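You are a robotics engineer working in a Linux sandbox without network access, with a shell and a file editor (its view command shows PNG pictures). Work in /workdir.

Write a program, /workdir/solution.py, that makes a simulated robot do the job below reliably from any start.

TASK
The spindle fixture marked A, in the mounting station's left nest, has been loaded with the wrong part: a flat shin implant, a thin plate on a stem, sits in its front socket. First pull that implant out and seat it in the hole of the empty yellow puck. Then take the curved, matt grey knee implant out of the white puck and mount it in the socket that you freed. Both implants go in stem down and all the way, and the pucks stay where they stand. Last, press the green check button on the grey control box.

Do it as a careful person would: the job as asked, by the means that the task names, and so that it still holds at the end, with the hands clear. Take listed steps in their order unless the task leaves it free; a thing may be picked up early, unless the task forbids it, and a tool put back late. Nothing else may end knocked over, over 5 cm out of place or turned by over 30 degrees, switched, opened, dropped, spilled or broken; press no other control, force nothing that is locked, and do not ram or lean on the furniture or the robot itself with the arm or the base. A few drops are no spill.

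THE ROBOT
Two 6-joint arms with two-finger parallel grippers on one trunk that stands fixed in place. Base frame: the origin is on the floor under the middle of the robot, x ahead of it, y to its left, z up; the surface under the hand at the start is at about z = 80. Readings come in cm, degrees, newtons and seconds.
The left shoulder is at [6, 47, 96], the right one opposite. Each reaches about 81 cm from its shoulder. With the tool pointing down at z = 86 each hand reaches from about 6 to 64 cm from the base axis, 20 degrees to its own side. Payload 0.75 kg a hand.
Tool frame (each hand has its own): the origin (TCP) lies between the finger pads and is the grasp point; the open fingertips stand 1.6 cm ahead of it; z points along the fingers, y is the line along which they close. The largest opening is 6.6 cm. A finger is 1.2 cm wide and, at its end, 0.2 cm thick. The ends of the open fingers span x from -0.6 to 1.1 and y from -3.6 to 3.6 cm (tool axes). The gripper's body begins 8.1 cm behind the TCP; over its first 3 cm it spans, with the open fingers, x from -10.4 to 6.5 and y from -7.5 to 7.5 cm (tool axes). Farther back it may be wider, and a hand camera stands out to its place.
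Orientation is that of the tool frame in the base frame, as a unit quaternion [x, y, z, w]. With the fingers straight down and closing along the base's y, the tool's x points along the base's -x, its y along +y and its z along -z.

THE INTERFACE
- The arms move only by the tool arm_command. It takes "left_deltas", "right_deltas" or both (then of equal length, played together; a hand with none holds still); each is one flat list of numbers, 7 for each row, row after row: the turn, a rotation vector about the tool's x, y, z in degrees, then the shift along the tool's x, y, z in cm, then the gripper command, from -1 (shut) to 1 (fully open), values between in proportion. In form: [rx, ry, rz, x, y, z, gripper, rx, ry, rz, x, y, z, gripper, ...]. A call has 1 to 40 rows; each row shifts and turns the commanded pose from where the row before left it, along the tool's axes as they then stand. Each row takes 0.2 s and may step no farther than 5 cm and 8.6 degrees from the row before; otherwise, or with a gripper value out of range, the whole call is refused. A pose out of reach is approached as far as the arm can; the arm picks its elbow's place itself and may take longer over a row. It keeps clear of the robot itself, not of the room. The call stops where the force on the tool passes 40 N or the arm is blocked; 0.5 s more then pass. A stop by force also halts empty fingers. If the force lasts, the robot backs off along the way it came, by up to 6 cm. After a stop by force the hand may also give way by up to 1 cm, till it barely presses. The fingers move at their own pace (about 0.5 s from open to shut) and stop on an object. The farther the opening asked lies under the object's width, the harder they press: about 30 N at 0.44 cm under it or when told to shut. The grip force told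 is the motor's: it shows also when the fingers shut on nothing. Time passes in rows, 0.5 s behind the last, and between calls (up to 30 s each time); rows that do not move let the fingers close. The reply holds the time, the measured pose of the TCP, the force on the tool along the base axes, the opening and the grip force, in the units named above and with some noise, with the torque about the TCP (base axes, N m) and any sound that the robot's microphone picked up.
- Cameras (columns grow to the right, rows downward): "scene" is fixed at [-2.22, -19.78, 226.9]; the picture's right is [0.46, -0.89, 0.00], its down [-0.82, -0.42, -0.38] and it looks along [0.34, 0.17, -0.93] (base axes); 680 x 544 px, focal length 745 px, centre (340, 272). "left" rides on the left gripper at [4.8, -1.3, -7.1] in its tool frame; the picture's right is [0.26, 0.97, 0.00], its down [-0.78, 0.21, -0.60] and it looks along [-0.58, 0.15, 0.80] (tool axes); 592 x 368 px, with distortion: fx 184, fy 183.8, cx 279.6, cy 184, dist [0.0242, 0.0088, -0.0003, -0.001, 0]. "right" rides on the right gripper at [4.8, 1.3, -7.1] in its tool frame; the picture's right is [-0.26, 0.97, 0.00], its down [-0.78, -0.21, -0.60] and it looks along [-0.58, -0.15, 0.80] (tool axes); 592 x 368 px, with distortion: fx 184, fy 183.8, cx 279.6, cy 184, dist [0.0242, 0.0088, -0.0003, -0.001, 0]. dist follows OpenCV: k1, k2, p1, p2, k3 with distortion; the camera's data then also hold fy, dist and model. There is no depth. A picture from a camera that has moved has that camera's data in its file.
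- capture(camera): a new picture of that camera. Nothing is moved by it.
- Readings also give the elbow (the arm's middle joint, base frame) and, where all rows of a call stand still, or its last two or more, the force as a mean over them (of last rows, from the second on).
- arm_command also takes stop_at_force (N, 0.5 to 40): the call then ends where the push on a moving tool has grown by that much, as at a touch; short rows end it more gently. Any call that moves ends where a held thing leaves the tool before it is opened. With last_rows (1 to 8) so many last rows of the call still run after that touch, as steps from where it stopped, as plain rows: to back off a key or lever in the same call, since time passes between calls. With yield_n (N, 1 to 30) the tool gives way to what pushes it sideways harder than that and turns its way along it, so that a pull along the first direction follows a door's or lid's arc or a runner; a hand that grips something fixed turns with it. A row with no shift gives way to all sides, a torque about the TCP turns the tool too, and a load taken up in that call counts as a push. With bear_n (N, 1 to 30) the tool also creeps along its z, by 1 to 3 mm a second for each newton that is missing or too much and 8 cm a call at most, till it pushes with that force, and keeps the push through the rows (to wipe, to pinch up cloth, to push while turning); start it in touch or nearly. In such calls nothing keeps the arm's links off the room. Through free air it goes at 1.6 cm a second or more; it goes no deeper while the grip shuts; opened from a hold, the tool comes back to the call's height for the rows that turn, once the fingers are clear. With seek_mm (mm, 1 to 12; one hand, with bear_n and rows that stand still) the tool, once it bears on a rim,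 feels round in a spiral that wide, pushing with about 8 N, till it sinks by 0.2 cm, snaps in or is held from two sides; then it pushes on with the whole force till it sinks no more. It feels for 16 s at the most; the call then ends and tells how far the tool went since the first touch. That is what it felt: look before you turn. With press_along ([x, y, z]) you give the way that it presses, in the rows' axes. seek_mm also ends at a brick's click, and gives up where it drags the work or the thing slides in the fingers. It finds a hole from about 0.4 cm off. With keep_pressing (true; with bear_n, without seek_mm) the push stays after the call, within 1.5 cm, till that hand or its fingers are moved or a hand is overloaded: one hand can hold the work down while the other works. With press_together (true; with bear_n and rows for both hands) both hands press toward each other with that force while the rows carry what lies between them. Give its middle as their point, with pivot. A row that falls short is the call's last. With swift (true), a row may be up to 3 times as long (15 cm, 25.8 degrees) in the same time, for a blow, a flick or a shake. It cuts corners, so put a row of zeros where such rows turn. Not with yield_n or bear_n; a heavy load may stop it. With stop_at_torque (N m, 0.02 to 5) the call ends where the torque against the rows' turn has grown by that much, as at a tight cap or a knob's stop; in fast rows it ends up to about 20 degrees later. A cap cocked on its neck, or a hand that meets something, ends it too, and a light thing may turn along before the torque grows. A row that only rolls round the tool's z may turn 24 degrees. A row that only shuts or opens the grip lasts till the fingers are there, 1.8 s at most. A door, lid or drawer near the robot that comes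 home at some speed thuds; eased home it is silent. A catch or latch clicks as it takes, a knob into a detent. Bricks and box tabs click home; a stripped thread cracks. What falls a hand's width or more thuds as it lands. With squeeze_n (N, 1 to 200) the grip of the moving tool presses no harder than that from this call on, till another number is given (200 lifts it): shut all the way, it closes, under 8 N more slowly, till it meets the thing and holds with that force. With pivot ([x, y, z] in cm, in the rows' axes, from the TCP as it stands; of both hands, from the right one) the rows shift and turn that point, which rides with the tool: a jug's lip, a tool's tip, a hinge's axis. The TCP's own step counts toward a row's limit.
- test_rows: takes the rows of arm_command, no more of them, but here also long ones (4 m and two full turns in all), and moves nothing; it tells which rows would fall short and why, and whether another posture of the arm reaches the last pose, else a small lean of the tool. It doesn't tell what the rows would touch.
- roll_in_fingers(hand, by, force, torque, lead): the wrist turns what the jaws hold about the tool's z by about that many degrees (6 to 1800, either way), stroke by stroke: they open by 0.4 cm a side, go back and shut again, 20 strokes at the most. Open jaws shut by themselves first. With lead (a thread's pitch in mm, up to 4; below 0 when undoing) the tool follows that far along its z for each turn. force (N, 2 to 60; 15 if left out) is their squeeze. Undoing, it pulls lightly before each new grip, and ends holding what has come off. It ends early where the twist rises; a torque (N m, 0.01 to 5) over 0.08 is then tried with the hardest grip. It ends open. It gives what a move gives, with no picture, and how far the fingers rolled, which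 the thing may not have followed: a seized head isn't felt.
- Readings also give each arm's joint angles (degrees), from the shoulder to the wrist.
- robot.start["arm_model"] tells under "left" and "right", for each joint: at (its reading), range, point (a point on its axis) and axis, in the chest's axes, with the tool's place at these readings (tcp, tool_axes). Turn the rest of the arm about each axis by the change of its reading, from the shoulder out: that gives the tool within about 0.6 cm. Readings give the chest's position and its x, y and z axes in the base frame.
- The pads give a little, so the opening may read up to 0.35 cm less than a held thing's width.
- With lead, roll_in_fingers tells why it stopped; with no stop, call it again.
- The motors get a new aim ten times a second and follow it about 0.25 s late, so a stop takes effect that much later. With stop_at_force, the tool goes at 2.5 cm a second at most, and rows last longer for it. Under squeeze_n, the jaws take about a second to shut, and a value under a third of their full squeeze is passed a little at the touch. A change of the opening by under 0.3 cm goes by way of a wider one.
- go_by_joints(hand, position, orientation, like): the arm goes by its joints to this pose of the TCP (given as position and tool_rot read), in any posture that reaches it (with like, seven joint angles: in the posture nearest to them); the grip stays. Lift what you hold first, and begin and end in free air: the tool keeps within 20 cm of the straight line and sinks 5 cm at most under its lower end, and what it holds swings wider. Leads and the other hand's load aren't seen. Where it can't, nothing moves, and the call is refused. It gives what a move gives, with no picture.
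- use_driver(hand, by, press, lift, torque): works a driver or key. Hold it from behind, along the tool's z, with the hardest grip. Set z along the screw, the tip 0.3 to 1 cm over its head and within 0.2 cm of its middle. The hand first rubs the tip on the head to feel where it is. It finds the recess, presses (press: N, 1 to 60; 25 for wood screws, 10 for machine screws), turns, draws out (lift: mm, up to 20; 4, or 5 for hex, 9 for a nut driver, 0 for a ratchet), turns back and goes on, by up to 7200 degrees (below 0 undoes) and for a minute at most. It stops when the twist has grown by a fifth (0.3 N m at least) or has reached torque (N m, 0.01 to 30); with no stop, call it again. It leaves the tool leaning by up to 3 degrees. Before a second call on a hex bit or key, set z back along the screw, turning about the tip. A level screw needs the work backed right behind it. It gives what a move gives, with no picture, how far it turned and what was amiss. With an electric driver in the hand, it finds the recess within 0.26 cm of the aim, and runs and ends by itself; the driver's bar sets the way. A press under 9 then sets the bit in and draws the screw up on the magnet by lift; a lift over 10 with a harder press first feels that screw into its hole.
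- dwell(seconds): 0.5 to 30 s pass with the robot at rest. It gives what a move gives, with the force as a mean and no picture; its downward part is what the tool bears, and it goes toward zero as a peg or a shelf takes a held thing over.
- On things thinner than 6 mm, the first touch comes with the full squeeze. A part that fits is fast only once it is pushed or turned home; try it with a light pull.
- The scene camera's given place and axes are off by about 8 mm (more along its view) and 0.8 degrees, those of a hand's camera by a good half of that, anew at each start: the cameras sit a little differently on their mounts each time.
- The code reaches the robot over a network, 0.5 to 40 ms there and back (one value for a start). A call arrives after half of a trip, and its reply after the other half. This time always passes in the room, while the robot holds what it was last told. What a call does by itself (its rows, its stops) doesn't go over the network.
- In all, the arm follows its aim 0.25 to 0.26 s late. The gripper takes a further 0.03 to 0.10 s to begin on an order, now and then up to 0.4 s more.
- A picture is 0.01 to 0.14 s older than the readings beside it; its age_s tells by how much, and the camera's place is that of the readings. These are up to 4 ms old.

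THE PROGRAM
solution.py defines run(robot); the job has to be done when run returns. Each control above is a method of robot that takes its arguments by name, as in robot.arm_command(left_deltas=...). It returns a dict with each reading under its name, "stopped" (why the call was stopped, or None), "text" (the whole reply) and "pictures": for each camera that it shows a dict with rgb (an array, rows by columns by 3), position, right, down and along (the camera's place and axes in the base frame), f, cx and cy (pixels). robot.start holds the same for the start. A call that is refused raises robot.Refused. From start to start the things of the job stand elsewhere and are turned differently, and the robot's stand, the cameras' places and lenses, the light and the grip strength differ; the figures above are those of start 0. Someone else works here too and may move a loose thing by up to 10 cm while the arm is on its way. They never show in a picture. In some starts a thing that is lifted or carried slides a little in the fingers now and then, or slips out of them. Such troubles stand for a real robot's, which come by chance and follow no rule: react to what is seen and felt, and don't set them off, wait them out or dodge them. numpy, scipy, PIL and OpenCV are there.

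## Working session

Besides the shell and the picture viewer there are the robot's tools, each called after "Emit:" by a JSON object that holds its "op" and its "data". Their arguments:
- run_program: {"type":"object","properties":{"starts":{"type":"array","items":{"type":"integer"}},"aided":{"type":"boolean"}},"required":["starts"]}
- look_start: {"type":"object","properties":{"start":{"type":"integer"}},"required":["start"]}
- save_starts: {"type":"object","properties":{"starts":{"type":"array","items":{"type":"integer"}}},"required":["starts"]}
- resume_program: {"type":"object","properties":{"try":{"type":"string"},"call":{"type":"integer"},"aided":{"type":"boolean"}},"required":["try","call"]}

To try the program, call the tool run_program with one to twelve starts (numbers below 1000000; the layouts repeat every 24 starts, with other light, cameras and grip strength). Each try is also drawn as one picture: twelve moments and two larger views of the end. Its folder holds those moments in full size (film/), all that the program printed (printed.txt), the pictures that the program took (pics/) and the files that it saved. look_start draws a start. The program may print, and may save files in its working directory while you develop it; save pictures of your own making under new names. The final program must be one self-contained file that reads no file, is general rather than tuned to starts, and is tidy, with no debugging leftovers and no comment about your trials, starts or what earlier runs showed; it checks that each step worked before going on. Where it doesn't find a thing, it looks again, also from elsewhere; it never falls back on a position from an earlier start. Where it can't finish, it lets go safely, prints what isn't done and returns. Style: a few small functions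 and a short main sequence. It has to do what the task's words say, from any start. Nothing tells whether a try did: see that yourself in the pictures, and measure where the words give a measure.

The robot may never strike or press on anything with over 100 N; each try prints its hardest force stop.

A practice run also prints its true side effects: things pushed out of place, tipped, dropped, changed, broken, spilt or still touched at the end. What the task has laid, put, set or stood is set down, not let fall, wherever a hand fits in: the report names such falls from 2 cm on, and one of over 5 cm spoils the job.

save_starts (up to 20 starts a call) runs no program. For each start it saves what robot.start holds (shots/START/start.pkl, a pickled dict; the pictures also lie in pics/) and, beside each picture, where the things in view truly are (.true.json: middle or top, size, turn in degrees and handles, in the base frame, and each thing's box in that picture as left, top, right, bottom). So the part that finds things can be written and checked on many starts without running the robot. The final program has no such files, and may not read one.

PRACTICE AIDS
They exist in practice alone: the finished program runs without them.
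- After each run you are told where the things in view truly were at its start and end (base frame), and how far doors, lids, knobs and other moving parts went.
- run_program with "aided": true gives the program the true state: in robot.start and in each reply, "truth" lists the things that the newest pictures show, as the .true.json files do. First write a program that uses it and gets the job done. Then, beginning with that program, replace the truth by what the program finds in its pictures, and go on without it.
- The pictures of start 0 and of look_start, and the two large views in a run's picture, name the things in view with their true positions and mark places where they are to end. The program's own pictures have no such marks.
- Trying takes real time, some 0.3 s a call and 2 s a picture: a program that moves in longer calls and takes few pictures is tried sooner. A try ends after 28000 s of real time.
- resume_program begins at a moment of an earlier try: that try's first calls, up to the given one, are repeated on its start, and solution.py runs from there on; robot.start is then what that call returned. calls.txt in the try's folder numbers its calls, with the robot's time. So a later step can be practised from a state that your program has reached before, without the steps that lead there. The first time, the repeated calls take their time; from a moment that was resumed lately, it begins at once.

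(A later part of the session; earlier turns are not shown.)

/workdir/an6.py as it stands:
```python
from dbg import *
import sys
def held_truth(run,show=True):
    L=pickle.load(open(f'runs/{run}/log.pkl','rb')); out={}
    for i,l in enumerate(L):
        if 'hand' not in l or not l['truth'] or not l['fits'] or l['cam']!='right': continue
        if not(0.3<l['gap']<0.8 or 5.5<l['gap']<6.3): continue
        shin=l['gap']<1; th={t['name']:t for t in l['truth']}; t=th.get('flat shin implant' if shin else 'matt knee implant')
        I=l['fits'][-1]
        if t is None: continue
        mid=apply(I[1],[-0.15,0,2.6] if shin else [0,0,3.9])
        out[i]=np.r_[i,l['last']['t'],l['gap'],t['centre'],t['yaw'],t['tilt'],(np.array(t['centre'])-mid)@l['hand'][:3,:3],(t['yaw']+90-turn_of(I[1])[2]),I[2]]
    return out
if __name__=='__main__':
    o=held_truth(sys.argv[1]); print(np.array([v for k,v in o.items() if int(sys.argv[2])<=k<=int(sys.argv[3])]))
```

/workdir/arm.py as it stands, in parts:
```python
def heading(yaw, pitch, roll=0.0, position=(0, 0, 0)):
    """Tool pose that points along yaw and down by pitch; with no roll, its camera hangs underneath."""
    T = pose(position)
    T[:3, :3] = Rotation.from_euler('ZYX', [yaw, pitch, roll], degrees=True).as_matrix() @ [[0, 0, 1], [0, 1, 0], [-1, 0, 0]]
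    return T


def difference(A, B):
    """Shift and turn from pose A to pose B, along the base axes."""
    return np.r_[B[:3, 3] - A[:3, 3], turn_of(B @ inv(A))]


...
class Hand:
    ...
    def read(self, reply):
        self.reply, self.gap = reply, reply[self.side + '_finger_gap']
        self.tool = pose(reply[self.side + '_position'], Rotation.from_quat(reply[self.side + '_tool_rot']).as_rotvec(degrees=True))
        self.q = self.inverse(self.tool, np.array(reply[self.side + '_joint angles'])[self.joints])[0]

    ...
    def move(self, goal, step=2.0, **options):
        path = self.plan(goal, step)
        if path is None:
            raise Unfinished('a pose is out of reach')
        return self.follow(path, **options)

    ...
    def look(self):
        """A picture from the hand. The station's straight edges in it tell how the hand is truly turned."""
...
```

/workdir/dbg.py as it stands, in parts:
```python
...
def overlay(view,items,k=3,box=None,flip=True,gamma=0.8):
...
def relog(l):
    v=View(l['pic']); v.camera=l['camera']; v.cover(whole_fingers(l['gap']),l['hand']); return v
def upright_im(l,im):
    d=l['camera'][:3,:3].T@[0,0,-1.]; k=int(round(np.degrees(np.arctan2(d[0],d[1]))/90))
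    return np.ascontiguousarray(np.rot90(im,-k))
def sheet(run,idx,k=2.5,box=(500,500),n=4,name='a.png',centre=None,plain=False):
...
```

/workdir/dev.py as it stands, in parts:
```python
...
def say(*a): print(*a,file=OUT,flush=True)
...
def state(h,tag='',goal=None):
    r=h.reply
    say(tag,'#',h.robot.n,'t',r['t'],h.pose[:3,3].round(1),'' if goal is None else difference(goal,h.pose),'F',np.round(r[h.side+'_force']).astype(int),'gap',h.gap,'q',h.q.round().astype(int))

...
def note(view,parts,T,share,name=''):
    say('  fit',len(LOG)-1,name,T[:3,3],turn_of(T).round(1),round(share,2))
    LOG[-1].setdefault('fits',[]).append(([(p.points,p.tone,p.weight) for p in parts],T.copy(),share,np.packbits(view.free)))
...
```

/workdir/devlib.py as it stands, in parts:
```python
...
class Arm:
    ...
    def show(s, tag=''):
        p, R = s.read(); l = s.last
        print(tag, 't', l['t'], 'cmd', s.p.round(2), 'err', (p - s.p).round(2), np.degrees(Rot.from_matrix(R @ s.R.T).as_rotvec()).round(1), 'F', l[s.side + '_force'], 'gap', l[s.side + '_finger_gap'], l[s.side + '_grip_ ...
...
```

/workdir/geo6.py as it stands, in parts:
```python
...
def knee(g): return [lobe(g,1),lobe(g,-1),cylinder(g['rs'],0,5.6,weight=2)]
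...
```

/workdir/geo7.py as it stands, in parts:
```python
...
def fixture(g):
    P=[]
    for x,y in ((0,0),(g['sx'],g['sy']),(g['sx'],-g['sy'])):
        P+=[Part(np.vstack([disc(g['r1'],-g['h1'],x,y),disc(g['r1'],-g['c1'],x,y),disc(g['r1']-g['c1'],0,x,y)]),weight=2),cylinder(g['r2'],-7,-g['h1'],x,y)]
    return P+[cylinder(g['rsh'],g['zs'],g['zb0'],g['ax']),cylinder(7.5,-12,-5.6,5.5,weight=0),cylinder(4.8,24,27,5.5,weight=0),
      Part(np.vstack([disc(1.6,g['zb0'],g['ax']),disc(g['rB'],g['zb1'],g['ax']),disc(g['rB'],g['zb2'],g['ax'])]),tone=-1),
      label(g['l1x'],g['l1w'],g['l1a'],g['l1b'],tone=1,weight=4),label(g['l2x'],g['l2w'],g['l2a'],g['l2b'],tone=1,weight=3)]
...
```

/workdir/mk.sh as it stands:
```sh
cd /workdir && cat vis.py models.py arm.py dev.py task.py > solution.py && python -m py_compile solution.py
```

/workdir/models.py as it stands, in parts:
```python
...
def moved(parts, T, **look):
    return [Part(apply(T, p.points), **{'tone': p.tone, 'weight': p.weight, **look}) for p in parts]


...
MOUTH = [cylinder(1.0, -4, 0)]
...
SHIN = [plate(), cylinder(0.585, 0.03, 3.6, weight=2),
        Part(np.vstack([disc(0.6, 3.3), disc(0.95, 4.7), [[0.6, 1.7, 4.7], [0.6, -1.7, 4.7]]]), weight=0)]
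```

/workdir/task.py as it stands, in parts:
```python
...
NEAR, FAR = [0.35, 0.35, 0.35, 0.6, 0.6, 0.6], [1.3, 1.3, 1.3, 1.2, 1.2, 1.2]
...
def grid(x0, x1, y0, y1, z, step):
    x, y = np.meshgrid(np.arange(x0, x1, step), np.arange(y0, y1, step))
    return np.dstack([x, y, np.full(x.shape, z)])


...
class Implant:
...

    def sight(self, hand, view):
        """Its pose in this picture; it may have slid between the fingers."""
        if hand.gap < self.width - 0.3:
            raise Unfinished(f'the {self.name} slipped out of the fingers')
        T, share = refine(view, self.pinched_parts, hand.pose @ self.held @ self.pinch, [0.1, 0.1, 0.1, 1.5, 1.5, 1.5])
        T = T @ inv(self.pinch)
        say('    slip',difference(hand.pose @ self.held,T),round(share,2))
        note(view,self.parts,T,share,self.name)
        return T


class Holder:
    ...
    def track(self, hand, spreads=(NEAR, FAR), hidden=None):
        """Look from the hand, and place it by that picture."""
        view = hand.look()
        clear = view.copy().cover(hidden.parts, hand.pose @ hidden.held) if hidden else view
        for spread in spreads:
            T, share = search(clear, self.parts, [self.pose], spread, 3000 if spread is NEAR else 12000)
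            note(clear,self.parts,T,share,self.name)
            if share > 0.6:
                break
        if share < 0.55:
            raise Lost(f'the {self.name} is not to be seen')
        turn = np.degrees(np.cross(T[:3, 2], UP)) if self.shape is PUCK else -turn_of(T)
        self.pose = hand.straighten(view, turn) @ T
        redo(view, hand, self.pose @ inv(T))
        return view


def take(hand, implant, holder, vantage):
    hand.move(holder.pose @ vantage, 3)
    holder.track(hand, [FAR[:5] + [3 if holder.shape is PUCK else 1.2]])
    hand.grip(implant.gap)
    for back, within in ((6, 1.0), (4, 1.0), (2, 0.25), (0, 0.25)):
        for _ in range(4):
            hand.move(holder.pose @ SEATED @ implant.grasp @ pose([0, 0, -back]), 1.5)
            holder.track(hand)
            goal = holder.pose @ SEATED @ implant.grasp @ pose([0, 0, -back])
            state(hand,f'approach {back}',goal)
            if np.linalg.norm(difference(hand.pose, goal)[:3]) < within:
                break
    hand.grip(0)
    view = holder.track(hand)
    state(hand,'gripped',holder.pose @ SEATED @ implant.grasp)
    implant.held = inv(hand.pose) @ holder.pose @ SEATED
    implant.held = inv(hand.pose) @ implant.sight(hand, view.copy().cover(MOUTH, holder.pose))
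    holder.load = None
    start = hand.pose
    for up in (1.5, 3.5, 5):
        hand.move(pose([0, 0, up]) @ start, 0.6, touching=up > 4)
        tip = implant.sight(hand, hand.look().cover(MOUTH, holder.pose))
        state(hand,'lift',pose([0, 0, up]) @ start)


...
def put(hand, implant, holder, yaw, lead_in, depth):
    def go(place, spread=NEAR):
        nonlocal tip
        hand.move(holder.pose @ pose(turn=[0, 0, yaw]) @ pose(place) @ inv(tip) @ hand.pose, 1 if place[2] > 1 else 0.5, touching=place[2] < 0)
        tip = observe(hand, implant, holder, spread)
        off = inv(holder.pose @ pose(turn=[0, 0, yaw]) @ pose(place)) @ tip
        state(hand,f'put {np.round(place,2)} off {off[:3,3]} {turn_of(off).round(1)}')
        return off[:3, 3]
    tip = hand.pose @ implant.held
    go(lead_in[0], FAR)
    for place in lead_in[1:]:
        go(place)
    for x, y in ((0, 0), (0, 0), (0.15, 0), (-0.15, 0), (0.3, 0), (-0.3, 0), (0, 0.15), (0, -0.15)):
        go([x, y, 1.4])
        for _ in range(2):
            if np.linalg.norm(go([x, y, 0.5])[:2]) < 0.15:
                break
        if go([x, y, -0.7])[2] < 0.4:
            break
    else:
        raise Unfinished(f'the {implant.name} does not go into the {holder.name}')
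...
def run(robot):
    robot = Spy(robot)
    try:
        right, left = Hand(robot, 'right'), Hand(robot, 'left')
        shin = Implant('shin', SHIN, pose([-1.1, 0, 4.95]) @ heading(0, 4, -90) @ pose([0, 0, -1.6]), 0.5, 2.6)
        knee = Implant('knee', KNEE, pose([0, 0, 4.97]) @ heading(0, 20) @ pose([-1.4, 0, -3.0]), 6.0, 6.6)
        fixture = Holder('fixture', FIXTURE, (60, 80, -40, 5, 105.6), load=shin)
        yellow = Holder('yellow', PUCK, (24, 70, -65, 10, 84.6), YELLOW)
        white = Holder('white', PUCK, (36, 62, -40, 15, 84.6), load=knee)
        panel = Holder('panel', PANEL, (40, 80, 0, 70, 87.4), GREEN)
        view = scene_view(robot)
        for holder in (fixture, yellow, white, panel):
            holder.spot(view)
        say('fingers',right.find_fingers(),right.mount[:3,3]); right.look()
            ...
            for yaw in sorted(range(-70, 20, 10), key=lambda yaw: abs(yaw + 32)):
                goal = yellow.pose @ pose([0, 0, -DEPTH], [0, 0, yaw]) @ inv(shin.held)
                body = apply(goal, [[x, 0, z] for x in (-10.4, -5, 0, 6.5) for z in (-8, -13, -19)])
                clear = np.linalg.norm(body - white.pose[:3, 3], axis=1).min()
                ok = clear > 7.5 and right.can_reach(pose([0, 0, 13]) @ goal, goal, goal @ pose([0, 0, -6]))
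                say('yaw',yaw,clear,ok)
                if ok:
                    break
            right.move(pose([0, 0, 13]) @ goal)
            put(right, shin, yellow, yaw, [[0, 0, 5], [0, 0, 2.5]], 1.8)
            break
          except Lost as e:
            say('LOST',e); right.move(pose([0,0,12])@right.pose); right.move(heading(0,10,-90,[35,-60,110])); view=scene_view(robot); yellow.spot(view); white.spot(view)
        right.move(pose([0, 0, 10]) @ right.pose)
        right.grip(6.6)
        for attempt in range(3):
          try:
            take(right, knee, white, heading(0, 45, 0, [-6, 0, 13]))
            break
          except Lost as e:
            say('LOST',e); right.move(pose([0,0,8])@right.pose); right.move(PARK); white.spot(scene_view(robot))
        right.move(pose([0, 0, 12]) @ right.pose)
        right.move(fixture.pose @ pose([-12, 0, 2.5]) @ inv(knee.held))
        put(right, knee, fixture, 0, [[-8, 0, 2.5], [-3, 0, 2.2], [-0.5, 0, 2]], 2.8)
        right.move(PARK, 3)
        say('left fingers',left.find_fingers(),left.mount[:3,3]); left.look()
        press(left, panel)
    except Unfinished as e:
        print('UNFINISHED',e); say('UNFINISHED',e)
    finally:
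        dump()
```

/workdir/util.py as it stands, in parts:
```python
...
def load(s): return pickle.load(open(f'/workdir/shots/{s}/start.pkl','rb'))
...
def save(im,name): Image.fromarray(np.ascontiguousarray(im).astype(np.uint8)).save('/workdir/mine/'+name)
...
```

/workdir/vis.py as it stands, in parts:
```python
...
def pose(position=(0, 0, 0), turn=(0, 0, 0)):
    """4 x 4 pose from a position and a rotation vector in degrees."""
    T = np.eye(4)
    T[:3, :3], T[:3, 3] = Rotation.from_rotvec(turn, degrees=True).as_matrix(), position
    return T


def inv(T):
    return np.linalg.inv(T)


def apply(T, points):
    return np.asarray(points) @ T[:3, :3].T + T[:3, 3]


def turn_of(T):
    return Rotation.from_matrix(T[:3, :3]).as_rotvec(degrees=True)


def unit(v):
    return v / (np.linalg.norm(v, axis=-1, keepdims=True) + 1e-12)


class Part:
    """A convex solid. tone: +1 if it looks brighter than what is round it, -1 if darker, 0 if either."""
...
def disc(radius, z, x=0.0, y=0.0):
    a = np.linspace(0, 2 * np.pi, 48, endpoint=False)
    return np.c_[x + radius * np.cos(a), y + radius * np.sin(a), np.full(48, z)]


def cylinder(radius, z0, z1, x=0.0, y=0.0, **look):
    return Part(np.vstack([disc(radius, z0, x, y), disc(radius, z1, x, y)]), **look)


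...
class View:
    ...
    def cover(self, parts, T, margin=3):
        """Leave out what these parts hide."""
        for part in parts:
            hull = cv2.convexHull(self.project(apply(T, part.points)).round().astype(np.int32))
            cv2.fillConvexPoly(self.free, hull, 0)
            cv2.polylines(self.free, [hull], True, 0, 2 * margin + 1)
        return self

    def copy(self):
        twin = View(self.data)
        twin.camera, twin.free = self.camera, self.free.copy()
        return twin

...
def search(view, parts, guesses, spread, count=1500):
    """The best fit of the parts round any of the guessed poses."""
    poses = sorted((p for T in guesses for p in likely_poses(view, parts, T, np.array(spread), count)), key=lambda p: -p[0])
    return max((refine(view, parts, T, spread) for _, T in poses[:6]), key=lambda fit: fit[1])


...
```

View /workdir/mine/a.png

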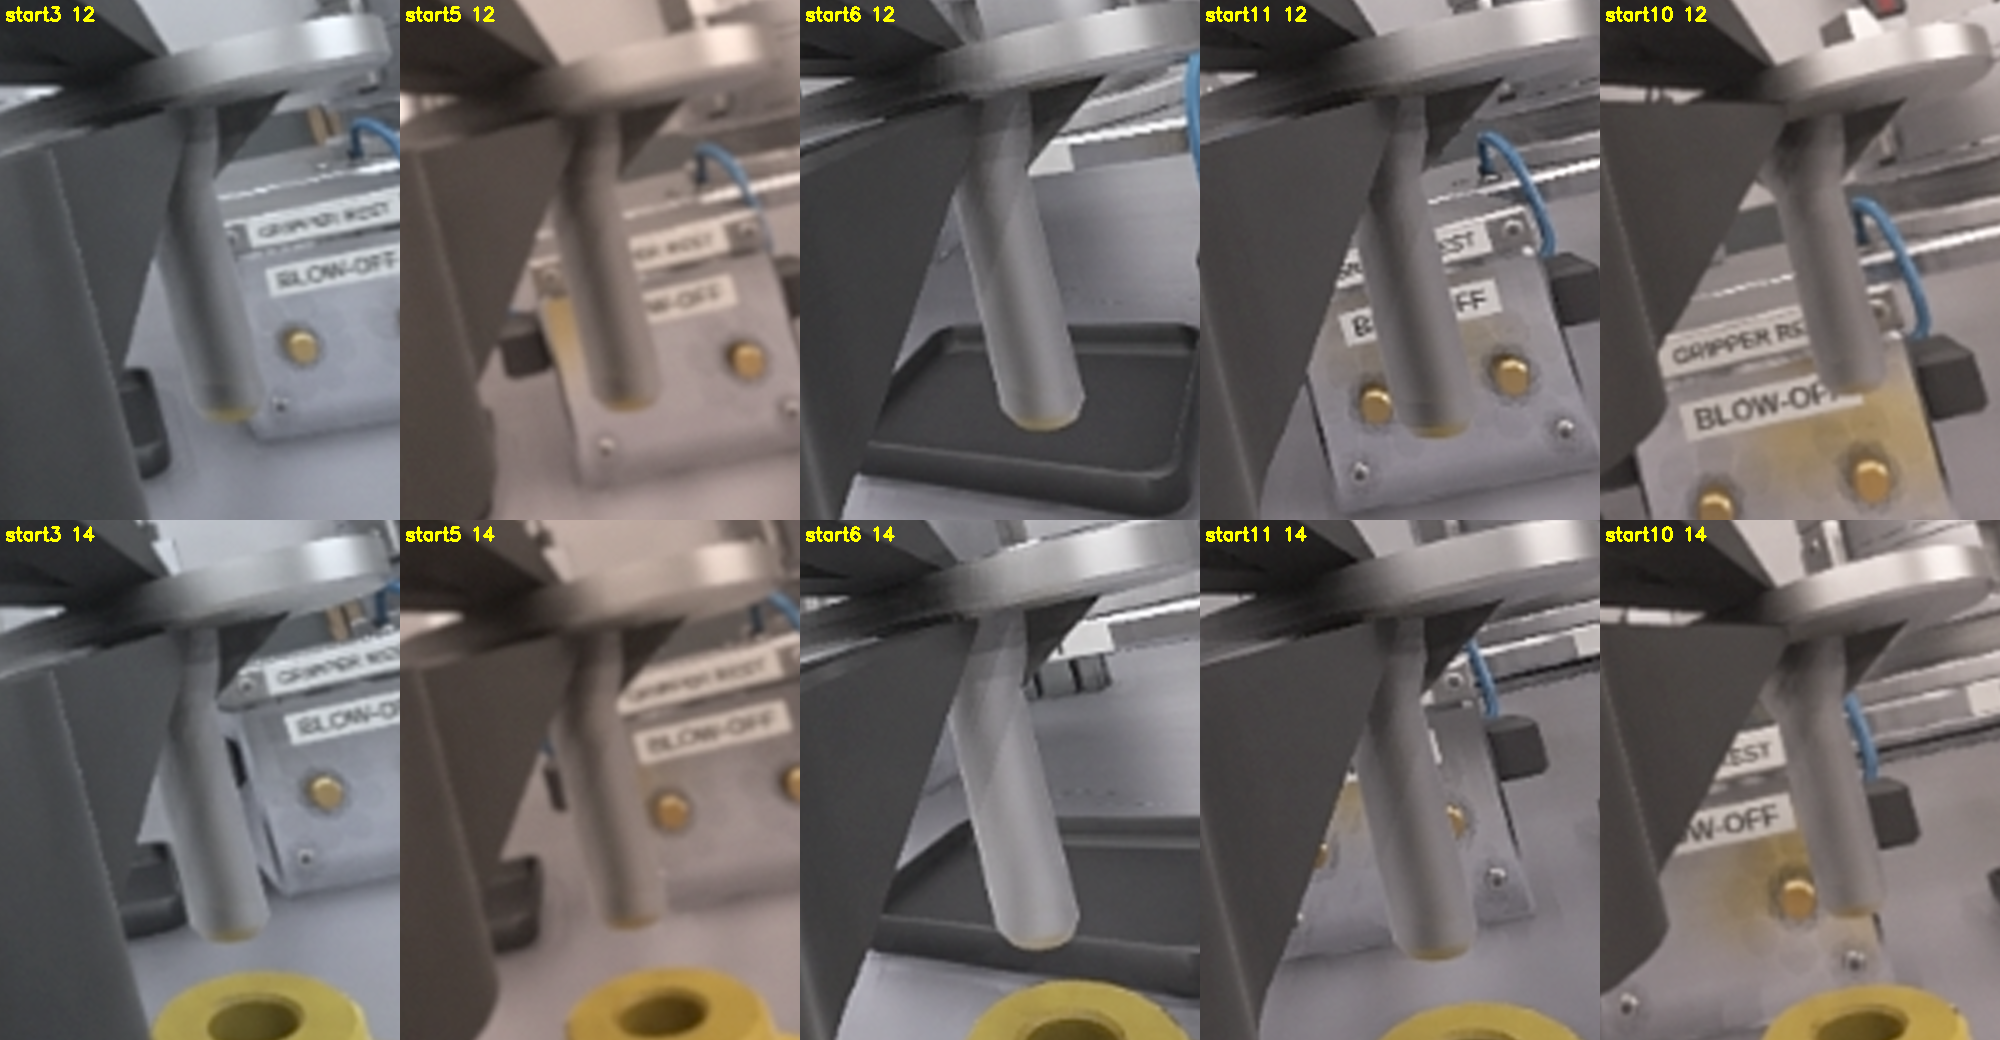

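```bash
cd /workdir && cp task.py task_v17.py && python - <<'E'
s=open('task.py').read()
s=s.replace("""    def sight(self, hand, view):""","""    def show(self, hand, view, turn, backdrop, distance):
        \"\"\"Hand pose that puts the stem's tip, turned so, in front of a backdrop as its camera sees it.\"\"\"
        eye = apply(inv(hand.pose @ self.held), view.camera[:3, 3])
        return pose(backdrop) @ turn @ pose(distance * unit(eye)) @ inv(self.held)

    def measure(self, hand, view, tint):
        parts = self.pinched_parts
        if tint:
            level = np.min(view.rgb @ np.transpose(tint), 2) / (view.rgb.mean(2) + 30)
            view = view.copy()
            view.rgb = np.dstack([150 * level] * 3).astype(np.float32)
            parts = moved([cylinder(0.56, 0.08, 3)], inv(self.pinch), tone=-1)
        T, share = search(view, parts, [hand.pose @ self.held @ self.pinch], [0.6, 0.03, 0.6, 0.7, 0.3 if tint else 4, 0.7], 6000)
        say('MEASURE',difference(hand.pose @ self.held @ self.pinch,T)@np.kron(np.eye(2),hand.pose[:3,:3]),round(share,2))
        note(view,self.parts,T @ inv(self.pinch),share,self.name)
        return T @ inv(self.pinch)

    def sight(self, hand, view):""")
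s=s.replace("for back, within in ((6, 1.0), (4, 1.0), (2, 0.25), (0, 0.25)):","for back, within in ((6, 1.0), (3, 0.25), (1.5, 0.25), (0, 0.25)):")
s=s.replace("""        tip = implant.sight(hand, hand.look().cover(MOUTH, holder.pose))
        state(hand,'lift',pose([0, 0, up]) @ start)
""","""        view = hand.look()
        tip = implant.sight(hand, view.copy().cover(MOUTH, holder.pose))
        state(hand,'lift',pose([0, 0, up]) @ start)
    implant.eye = apply(inv(hand.pose), view.camera[:3, 3])
""")
s=s.replace("def show(self, hand, view, turn, backdrop, distance):","def show(self, turn, backdrop, distance):").replace("eye = apply(inv(hand.pose @ self.held), view.camera[:3, 3])","eye = apply(inv(self.held), self.eye)")
s=s.replace("""    tip = hand.pose @ implant.held
    go(lead_in[0], FAR)""","""    for spread in (FAR, NEAR):
        if holder.tint:
            hand.move(implant.show(pose(turn=[0, 0, yaw]) @ pose(turn=[0, 32, 0]), apply(holder.pose @ pose(turn=[0, 0, yaw - 40]), [-2.3, 0, -2.6]), 11))
        else:
            hand.move(implant.show(pose(turn=[0, -15, 0]), apply(holder.pose, [1.5, 0, 16]), 9))
        view = holder.track(hand, (FAR,), implant)
        T = implant.measure(hand, view, holder.tint)
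        if holder.tint and spread is NEAR: implant.held = inv(hand.pose) @ T
    tip = hand.pose @ implant.held
    go(lead_in[0], FAR)""")
s=s.replace("heading(0, 20) @ pose([-1.4, 0, -3.0])","heading(0, 30) @ pose([0, 0, -2.0])")
s=s.replace("((0, 0), (0, 0), (0.15, 0), (-0.15, 0), (0.3, 0), (-0.3, 0), (0, 0.15), (0, -0.15))","((0, 0), (0, 0), (0, 0), (0.15, 0), (-0.15, 0), (0, 0), (0.3, 0), (-0.3, 0), (0, 0.15), (0, -0.15), (0.15, 0), (-0.15, 0))")
s=s.replace("            right.move(pose([0, 0, 13]) @ goal)\n","")
s=s.replace("right.move(fixture.pose @ pose([-12, 0, 2.5]) @ inv(knee.held))","right.move(fixture.pose @ pose([-15, 0, 8]) @ inv(knee.held))")
s=s.replace("[[-8, 0, 2.5], [-3, 0, 2.2], [-0.5, 0, 2]]","[[-8, -3, 2.5], [-3, 0, 2.2], [-0.5, 0, 2]]")
open('task.py','w').write(s)
E
sh mk.sh; python -c "import solution"
```

```text
(no output)
```

Emit:
{"op": "run_program", "data": {"starts": [7,8,10], "aided": true}}

```text
start 7: the program ran to its end; ended at 131 s after 117 calls; force stops 0; side effects: tibial is still touched; picture: runs/018_start7/film.png
truly, at the start (base frame, cm): flat shin implant middle [69.4, -19.0, 105.6], turned -90.0 degrees; yellow puck socket top [34.9, -28.9, 82.0], turned 142.0 degrees; matt knee implant middle [44.0, -11.0, 85.9], turned -90.0 degrees; check button middle [61.7, 35.0, 86.8], slid to -0.0 (shut 0.0, open 0.5); carrier puck middle [34.9, -28.9, 82.3], turned 142.0 degrees; emergency stop button middle [62.7, 52.8, 88.7], slid to 0.0 (shut 0.0, open 0.9); nest selector switch middle [62.0, 46.5, 87.1], turned to -40.0 degrees (shut -40.0, open 40.0); turn button middle [61.7, 40.5, 86.8], slid to -0.0 (shut 0.0, open 0.5)
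truly, at the end (base frame, cm): flat shin implant middle [35.9, -29.2, 87.2], turned -119.0 degrees; yellow puck socket top [35.0, -28.9, 82.0], turned 142.0 degrees; matt knee implant middle [44.0, -11.0, 85.9], turned -90.0 degrees; fixture A socket 1 top [69.5, -19.0, 103.0], turned -90.0 degrees; check button middle [61.7, 35.0, 86.8], slid to -0.0 (shut 0.0, open 0.5); carrier puck middle [35.0, -28.9, 82.3], turned 142.0 degrees; carrier puck middle [44.0, -11.0, 82.3], turned -90.0 degrees; middle table drawer middle [47.0, -24.3, 66.5], slid to 0.0 (shut 0.0, open 38.0); catch tray middle [60.5, -20.0, 80.7], turned -90.0 degrees; catch tray middle [60.5, -52.0, 80.7], turned -90.0 degrees; emergency stop button middle [62.7, 52.8, 88.7], slid to 0.0 (shut 0.0, open 0.9); nest selector switch middle [62.0, 46.5, 87.1], turned to -40.0 degrees (shut -40.0, open 40.0); left turning nest middle [75.0, -19.0, 95.9], turned to 0.0 degrees (shut 0.0, open 360.0); turn button middle [61.7, 40.5, 86.8], slid to -0.0 (shut 0.0, open 0.5)
truly, parts that move: check button slides from 0 (shut) to 5 (open) mm: -0 at the start, -0 to -0 on the way, -0 at the end; emergency stop button slides from 0 (shut) to 9 (open) mm: 0 at the start, 0 to 0 on the way, 0 at the end; nest selector switch turns from -40 (shut) to 40 (open) degrees: -40 at the start, -40 to -40 on the way, -40 at the end; turn button slides from 0 (shut) to 5 (open) mm: -0 at the start, -0 to -0 on the way, -0 at the end; left turning nest turns from 0 (shut) to 360 (open) degrees: -0 at the start, -0 to -0 on the way, 0 at the end; right turning nest turns from 0 (shut) to 360 (open) degrees: 0 at the start, 0 to 0 on the way, 0 at the end; middle table drawer slides from 0 (shut) to 380 (open) mm: 0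 at the start, 0 to 0 on the way, 0 at the end; hold-down plate slides from 0 (shut) to 80 (open) mm: -0 at the start, -0 to -0 on the way, -0 at the end
UNFINISHED the shin does not go into the yellow

start 8: the program ran to its end; ended at 80 s after 60 calls; force stops 0; side effects: casting is still touched; picture: runs/018_start8/film.png
truly, at the start (base frame, cm): flat shin implant middle [69.4, -19.0, 105.6], turned -90.0 degrees; yellow puck socket top [47.0, -32.3, 82.0], turned -113.0 degrees; matt knee implant middle [44.0, -11.0, 85.9], turned -90.0 degrees; check button middle [61.7, 35.0, 86.8], slid to -0.0 (shut 0.0, open 0.5); carrier puck middle [47.0, -32.3, 82.3], turned -113.0 degrees; emergency stop button middle [62.7, 52.8, 88.7], slid to 0.0 (shut 0.0, open 0.9); nest selector switch middle [62.0, 46.5, 87.1], turned to -40.0 degrees (shut -40.0, open 40.0); turn button middle [61.7, 40.5, 86.8], slid to -0.0 (shut 0.0, open 0.5)
truly, at the end (base frame, cm): flat shin implant middle [46.8, -32.2, 84.6], turned -121.0 degrees; yellow puck socket top [47.0, -32.3, 82.0], turned -113.0 degrees; matt knee implant middle [44.1, -10.9, 85.9], turned -90.0 degrees; fixture A socket 1 top [69.5, -19.0, 103.0], turned -90.0 degrees; check button middle [61.7, 35.0, 86.8], slid to -0.0 (shut 0.0, open 0.5); carrier puck middle [44.0, -11.0, 82.3], turned -90.0 degrees; catch tray middle [60.5, -20.0, 80.7], turned -90.0 degrees; carrier puck middle [47.0, -32.3, 82.3], turned -113.0 degrees; middle table drawer middle [47.0, -24.3, 66.5], slid to 0.0 (shut 0.0, open 38.0); left turning nest middle [75.0, -19.0, 95.9], turned to 0.0 degrees (shut 0.0, open 360.0); socket tray middle [66.5, 14.0, 81.7], turned -90.0 degrees; left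 table drawer middle [47.0, 22.2, 66.5], slid to 0.0 (shut 0.0, open 38.0); emergency stop button middle [62.7, 52.8, 88.7], slid to 0.0 (shut 0.0, open 0.9); nest selector switch middle [62.0, 46.5, 87.1], turned to -40.0 degrees (shut -40.0, open 40.0); turn button middle [61.7, 40.5, 86.8], slid to -0.0 (shut 0.0, open 0.5)
truly, parts that move: check button slides from 0 (shut) to 5 (open) mm: -0 at the start, -0 to -0 on the way, -0 at the end; emergency stop button slides from 0 (shut) to 9 (open) mm: 0 at the start, 0 to 0 on the way, 0 at the end; nest selector switch turns from -40 (shut) to 40 (open) degrees: -40 at the start, -40 to -40 on the way, -40 at the end; turn button slides from 0 (shut) to 5 (open) mm: -0 at the start, -0 to -0 on the way, -0 at the end; left turning nest turns from 0 (shut) to 360 (open) degrees: -0 at the start, -0 to -0 on the way, 0 at the end; right turning nest turns from 0 (shut) to 360 (open) degrees: 0 at the start, 0 to 0 on the way, 0 at the end; middle table drawer slides from 0 (shut) to 380 (open) mm: 0 at the start, 0 to 0 on the way, 0 at the end; hold-down plate slides from 0 (shut) to 80 (open) mm: -0 at the start, -0 to -0 on the way, -0 at the end
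UNFINISHED the knee slipped out of the fingers

start 10: the program ran to its end; ended at 85 s after 68 calls; force stops 0; side effects: casting is still touched; picture: runs/018_start10/film.png
truly, at the start (base frame, cm): flat shin implant middle [69.4, -19.0, 105.6], turned -90.0 degrees; yellow puck socket top [45.6, -37.8, 82.0], turned -171.0 degrees; matt knee implant middle [44.0, -11.0, 85.9], turned -90.0 degrees; fixture A socket 1 top [69.5, -19.0, 103.0], turned -90.0 degrees; check button middle [61.7, 35.0, 86.8], slid to -0.0 (shut 0.0, open 0.5); carrier puck middle [45.6, -37.8, 82.3], turned -171.0 degrees; emergency stop button middle [62.7, 52.8, 88.7], slid to 0.0 (shut 0.0, open 0.9); nest selector switch middle [62.0, 46.5, 87.1], turned to -40.0 degrees (shut -40.0, open 40.0); turn button middle [61.7, 40.5, 86.8], slid to -0.0 (shut 0.0, open 0.5)
truly, at the end (base frame, cm): flat shin implant middle [45.4, -37.7, 84.6], turned -119.0 degrees; matt knee implant middle [44.0, -11.0, 85.9], turned -90.0 degrees; fixture A socket 1 top [69.5, -19.0, 103.0], turned -90.0 degrees; check button middle [61.7, 35.0, 86.8], slid to -0.0 (shut 0.0, open 0.5); carrier puck middle [44.0, -11.0, 82.3], turned -90.0 degrees; catch tray middle [60.5, -20.0, 80.7], turned -90.0 degrees; middle table drawer middle [47.0, -24.3, 66.5], slid to 0.0 (shut 0.0, open 38.0); carrier puck middle [45.6, -37.8, 82.3], turned -171.0 degrees; left turning nest middle [75.0, -19.0, 95.9], turned to 0.0 degrees (shut 0.0, open 360.0); socket tray middle [66.5, 14.0, 81.7], turned -90.0 degrees; left table drawer middle [47.0, 22.2, 66.5], slid to 0.0 (shut 0.0, open 38.0); emergency stop button middle [62.7, 52.8, 88.7], slid to 0.0 (shut 0.0, open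 0.9); nest selector switch middle [62.0, 46.5, 87.1], turned to -40.0 degrees (shut -40.0, open 40.0); turn button middle [61.7, 40.5, 86.8], slid to -0.0 (shut 0.0, open 0.5)
truly, parts that move: check button slides from 0 (shut) to 5 (open) mm: -0 at the start, -0 to -0 on the way, -0 at the end; emergency stop button slides from 0 (shut) to 9 (open) mm: 0 at the start, 0 to 0 on the way, 0 at the end; nest selector switch turns from -40 (shut) to 40 (open) degrees: -40 at the start, -40 to -40 on the way, -40 at the end; turn button slides from 0 (shut) to 5 (open) mm: -0 at the start, -0 to -0 on the way, -0 at the end; left turning nest turns from 0 (shut) to 360 (open) degrees: -0 at the start, -0 to -0 on the way, 0 at the end; right turning nest turns from 0 (shut) to 360 (open) degrees: 0 at the start, 0 to 0 on the way, 0 at the end; hold-down plate slides from 0 (shut) to 80 (open) mm: -0 at the start, -0 to -0 on the way, -0 at the end; middle table drawer slides from 0 (shut) to 380 (open) mm: 0 at the start, 0 to 0 on the way, 0 at the end
UNFINISHED the knee slipped out of the fingers
```

```bash
cd /workdir && for s in 7 8 10; do grep -E "MEASURE|gripped" runs/018_start$s/dev.txt | cut -c1-170; done; python -c "
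from dbg import *
sheet('018_start7',[11,12,13,14],k=3,box=(600,600),n=4,centre=[0,2,2.6],name='a.png')
"; python an6.py 018_start7 8 22
```

```text
gripped # 17 t 23.8 [ 67.5 -18.5 108.1] [ 0.17 -0.04  0.13  0.38 -0.28 -0.1 ] F [-11  -7   0] gap 0.55 q [  34   34   72 -108   38   18]
MEASURE [ 0.23 -0.07 -0.26  0.72  0.36  0.76] 0.41
MEASURE [ 0.23 -0.08 -0.47  1.43  0.15  0.18] 0.4
gripped # 17 t 24.6 [ 67.7 -18.4 108.1] [ 0.1   0.01  0.16  0.12 -0.25 -0.08] F [-13  -8   0] gap 0.56 q [  34   34   72 -108   39   26]
MEASURE [ 0.13 -0.03 -0.16  1.28  0.16  1.05] 0.43
MEASURE [ 0.02  0.   -0.09  1.26 -0.5  -0.61] 0.35
gripped # 60 t 80.3 [ 43.2 -10.6  88. ] [ 0.06  0.01 -0.12 -0.14  0.06  1.14] F [-5 -8  5] gap 5.69 q [ 62  30 104 -86  53 128]
gripped # 17 t 23.1 [ 67.2 -18.9 107.9] [ 0.08 -0.01  0.16 -0.04  0.32 -0.07] F [-5 -3  3] gap 0.5 q [  34   33   74 -108   36   21]
MEASURE [-0.27  0.1   0.87 -1.14 -0.47  1.25] 0.19
MEASURE [-0.07  0.    0.26 -0.21  0.23  0.99] 0.32
gripped # 68 t 85.1 [ 42.5 -10.9  87.8] [-0.03  0.05  0.08  0.08  0.05 -0.7 ] F [ -8 -10   5] gap 5.68 q [ 62  30 106 -86  52 124]
[[   8.     23.8     0.55   69.3   -19.    105.6   -90.      2.      0.53    0.04   -0.48    0.17    0.63]
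 [   9.     26.4     0.49   69.5   -19.    106.3   -90.      4.      0.69    0.05   -0.43    0.19    0.72]
 [  10.     28.4     0.79   68.9   -19.1   108.6   -90.     16.      0.78    0.46   -0.94   -0.49    0.35]
 [  11.     29.9     0.5    69.4   -19.2   110.3   -90.      4.      0.74    0.23   -0.46    0.31    0.75]
 [  12.     36.9     0.5    27.1   -28.8    92.4  -121.     37.      0.39    0.05    0.1    -0.17    0.41]
 [  13.     39.3     0.5    27.9   -28.8    92.5  -120.     35.      0.25    0.2     0.23   -0.34    0.4 ]
 [  14.     44.1     0.5    35.1   -29.2    92.1  -123.      5.      0.3     0.12    0.15    0.14    0.58]
 [  15.     46.6     0.5    35.2   -29.1    89.5  -121.      5.      0.22    0.16    0.15    0.53    0.56]
 [  16.     48.5     0.5    35.5   -29.     88.5  -122.      6.      0.2     0.15    0.45    0.29    0.63]
 [  17.     50.3     0.5    35.7   -29.     87.5  -122.      6.      0.01    0.19    0.7     0.29    0.55]
 [  18.     52.2     0.5    35.9   -28.8    87.2  -121.      4.      0.02    0.19    0.6     0.35    0.44]
 [  19.     54.3     0.5    35.8   -29.1    88.6  -122.      5.      0.12    0.06    0.7     0.26    0.32]
 [  20.     56.6     0.5    35.9   -29.1    87.5  -123.      4.      0.      0.03    0.8     0.43    0.42]
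 [  21.     58.5     0.54   35.8   -29.2    87.2  -123.      2.      0.28    0.      0.84   -0.97    0.54]
 [  22.     60.5     0.5    35.8   -29.3    88.5  -123.      3.      0.33   -0.09    0.83   -1.49    0.49]]
```

View /workdir/mine/a.png

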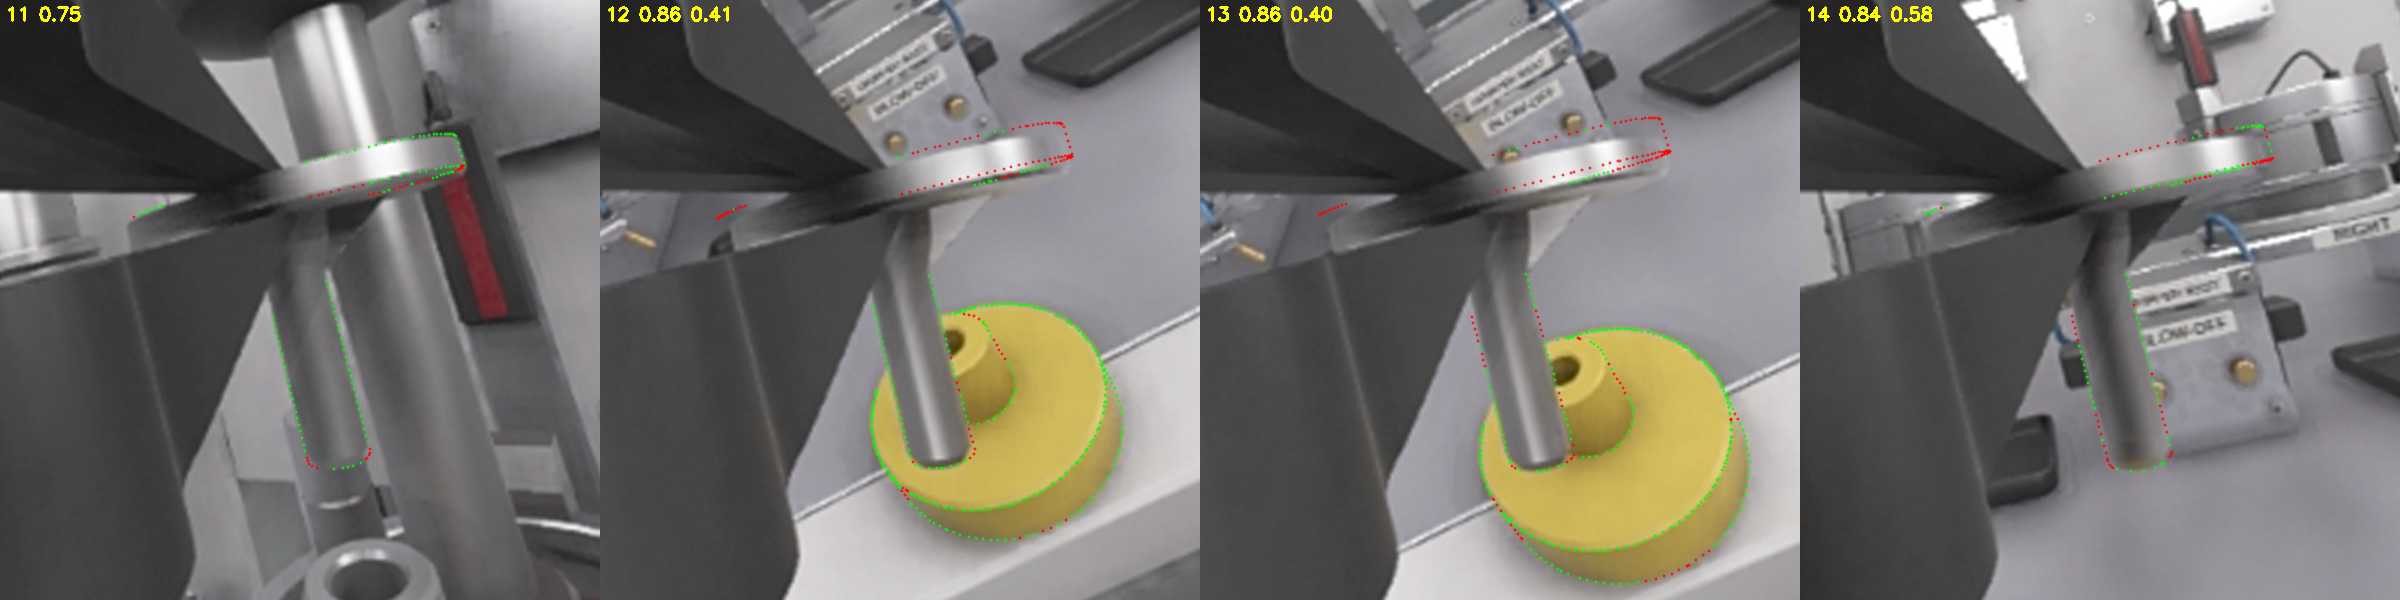

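```bash
cd /workdir && python - <<'E'
import pickle,glob
for d in sorted(glob.glob('runs/01[4-8]_start*')):
    try: L=pickle.load(open(d+'/log.pkl','rb'))
    except: continue
    print(d,' '.join(f"{l['last']['right_finger_gap']:.2f}/{l['last']['right_grip_force']:.0f}" for l in L[8:16]))
E
python -c "
from dbg import *
sheet('018_start7',[8,9,10,11],k=3,box=(600,600),n=4,centre=[0,2,2.6],name='a.png',plain=True)
"; sed -n 18,32p runs/018_start7/dev.txt | cut -c1-170; sed -n 15,30p runs/018_start7/calls.txt | cut -c1-200
```

```text
runs/014_start1 0.53/29 0.53/29 0.53/29 0.53/29 0.53/29 0.53/29 0.53/29 0.53/29
runs/014_start2 0.51/33 0.51/33 0.51/32 0.51/32 0.51/33 0.51/33 0.51/33 0.51/33
runs/014_start3 0.53/22 0.52/22 0.52/22 0.52/22 0.52/22 0.52/22 0.52/22 0.52/22
runs/014_start4 0.51/34 0.49/33 0.49/33 0.49/33 0.49/32 0.49/33 0.49/33 0.49/33
runs/015_start5 0.52/33
runs/016_start5 0.52/33 0.50/33 0.50/33 0.50/34 0.50/33 0.50/33 0.50/33 0.50/33
runs/017_start10 0.53/23 0.53/23 0.53/23 0.53/23 0.53/22 0.53/22 0.53/23 0.53/23
runs/017_start11 0.54/22 0.53/22 0.53/22 0.53/22 0.53/22 0.53/22 0.53/22 0.53/22
runs/017_start3 0.53/22 0.53/22 0.51/22 0.51/22 0.51/22 0.51/22 0.51/22 0.51/22
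runs/017_start5 0.52/33 0.50/33 0.50/33 0.50/34 0.50/33 0.50/33 0.50/33 0.50/33
runs/017_start6 0.52/33 0.52/32 0.52/33 0.52/33 0.52/34 0.52/33 0.52/32 0.52/33
runs/017_start7 0.55/32 0.52/32 0.54/33 0.50/32 0.50/32 0.50/32 0.50/32 0.50/32
runs/017_start8 0.54/25 0.53/25 0.53/25 0.53/25 0.53/25 0.53/24 0.53/25 0.53/25
runs/017_start9 0.50/29 0.49/29 0.49/29 0.49/29 0.49/29 0.49/29 0.49/29 0.49/29
runs/018_start10 0.50/24 0.50/24 0.50/23 0.50/23 0.50/24 0.50/23 0.50/23 0.50/23
runs/018_start7 0.55/32 0.49/32 0.79/2 0.50/32 0.50/32 0.50/32 0.50/32 0.50/32
runs/018_start8 0.56/25 0.56/25 0.55/25 0.55/25 0.55/25 0.55/26 0.55/25 0.55/25
  fit 8 shin [ 69.88 -18.45 103.01] [ 0.3  1.1 -0.2] 0.63
    slip [-0.06 -0.01 -0.04  0.03  0.94 -0.08] 0.72
  fit 9 shin [ 69.97 -18.3  103.71] [ 0.1  2.6 -0.2] 0.72
lift # 19 t 26.4 [ 67.7 -18.3 108.9] [ 0.2   0.17 -0.73 -0.22  0.55  0.07] F [ 2  1 -9] gap 0.49 q [  35   34   70 -104   37   13]
    slip [-0.04  0.07 -0.    0.33  0.27  0.24] 0.35
  fit 10 shin [ 69.95 -18.3  106.4 ] [0.5 1.2 0.5] 0.35
lift # 21 t 28.4 [ 67.6 -18.4 111.5] [ 0.1   0.08 -0.11 -0.15 -0.14  0.43] F [ 4  2 -7] gap 0.79 q [  34   32   68 -100   36    8]
    slip [-0.02  0.02 -0.01  0.53  0.59 -0.18] 0.75
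  fit 11 shin [ 69.95 -18.43 107.9 ] [ 0.6  1.6 -0.3] 0.75
lift # 23 t 29.9 [ 67.5 -18.5 113. ] [ 0.08  0.01 -0.11 -0.2  -0.09  0.04] F [ 2  0 -9] gap 0.5 q [ 34  32  66 -96  36   3]
yaw -30 13.787738384607884 True
  fit 12 yellow [ 35.37 -28.73  84.47] [-0.7 -0.2 -2. ] 0.86
MEASURE [ 0.23 -0.07 -0.26  0.72  0.36  0.76] 0.41
  fit 12 shin [ 26.16 -27.74  90.24] [  9.5  32.3 -30.8] 0.41
  fit 13 yellow [ 35.38 -28.77  84.57] [-0.3 -0.2 -1.8] 0.86
15 21.6 s capture
16 23.8 s arm_command
17 23.8 s capture
18 26.4 s arm_command
19 26.4 s capture
20 28.4 s arm_command
21 28.4 s capture
22 29.9 s arm_command
23 29.9 s capture
24 32.2 s arm_command
25 32.3 s test_rows
26 36.9 s arm_command
27 36.9 s capture
28 39.3 s arm_command
29 39.4 s capture
30 44.1 s arm_command
```

View /workdir/mine/a.png

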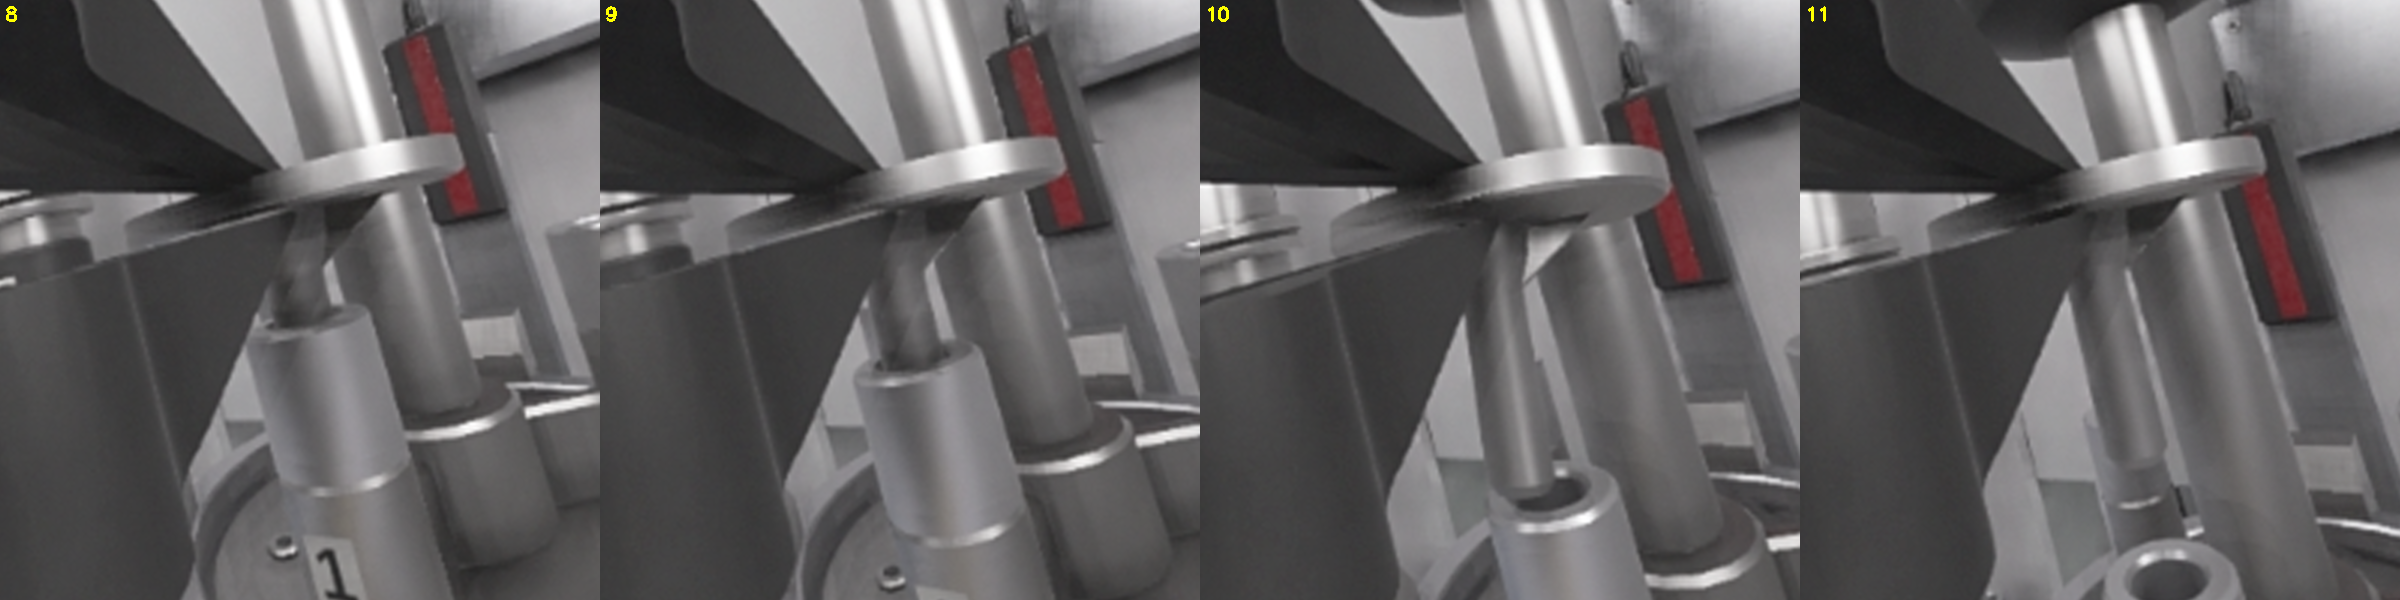

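```bash
cd /workdir && cat > ev2.py <<'E'
from dbg import *
import sys,glob
exec(open('arm.py').read().split('class Unfinished')[0])
YELLOW=[[1, 0, -1], [0, 1, -1]]
grasp=pose([-1.1, 0, 4.965]) @ heading(0, 0, -90) @ pose([0, 0, -1.6]); pinch=grasp@pose([0.4,0,1.2])
ims=[]
for run in ['018_start7','018_start8','018_start10']:
    L=pickle.load(open(f'runs/{run}/log.pkl','rb'))
    for i in (12,13):
        l=L[i]; H=l['fits'][-2][1]; th={t['name']:t for t in l['truth']}
        v=relog(l); v0=relog(l)
        level = np.min(v.rgb @ np.transpose(YELLOW), 2) / (v.rgb.mean(2) + 30)
        v.rgb=np.dstack([40+200*level]*3).astype(np.float32).clip(0,255)
        stem=Part(np.vstack([disc(0.45,0.05),disc(0.56,0.16),disc(0.56,2.5)]),tone=-1)
        T,share=search(v,moved([stem],inv(pinch)),[l['hand']@inv(grasp)@pinch],[0.6,0.003,0.6,0.03,0.03,0.03],4000)
        d=inv(l['hand']@inv(grasp)@pinch)@T; T=T@inv(pinch)
        pk=th.get('yellow puck socket',{}).get('top') or [t['centre'][:2]+[82.0] for t in l['truth'] if t['name']=='carrier puck' and t['centre'][1]<-20][0]
        tr=np.array(th['flat shin implant']['centre'])-pk-[0,0,2.6]
        print(run,i,(apply(T,[-0.15,0,2.6])-H[:3,3]-tr)@T[:3,:3],round(share,2),d[:3,3],turn_of(d).round(1),'tilt',np.degrees(np.arccos(T[2,2])).round(1),th['flat shin implant']['tilt'])
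        if i==13:
          for vv,pp in((v,[stem]),(v0,SHIN)): ims.append(upright_im(l,overlay(vv,[(pp,T)],4,(600,500),flip=False)))
save(grid(ims,6),'a.png')
E
python ev2.py
```

```text
018_start7 12 [-0.06 -0.05  0.1 ] 0.49 [0.07 0.   0.01] [ 0. -0.  0.] tilt 36.6 37
018_start7 13 [-0.09 -0.03  0.05] 0.4 [ 0.08 -0.   -0.07] [-0.  0. -0.] tilt 34.4 35
018_start8 12 [ 0.   -0.01  0.12] 0.43 [ 0.06 -0.    0.04] [0. 0. 0.] tilt 34.5 34
018_start8 13 [-0.08  0.01  0.09] 0.38 [ 0.09 -0.    0.01] [ 0. -0.  0.] tilt 33.9 34
018_start10 12 [ 0.27 -0.01  0.01] 0.25 [-0.06  0.    0.34] [-0. -0.  0.] tilt 35.3 35
018_start10 13 [0.16 0.01 0.11] 0.43 [-0.02 -0.    0.21] [-0.   0.1  0. ] tilt 34.8 34
```

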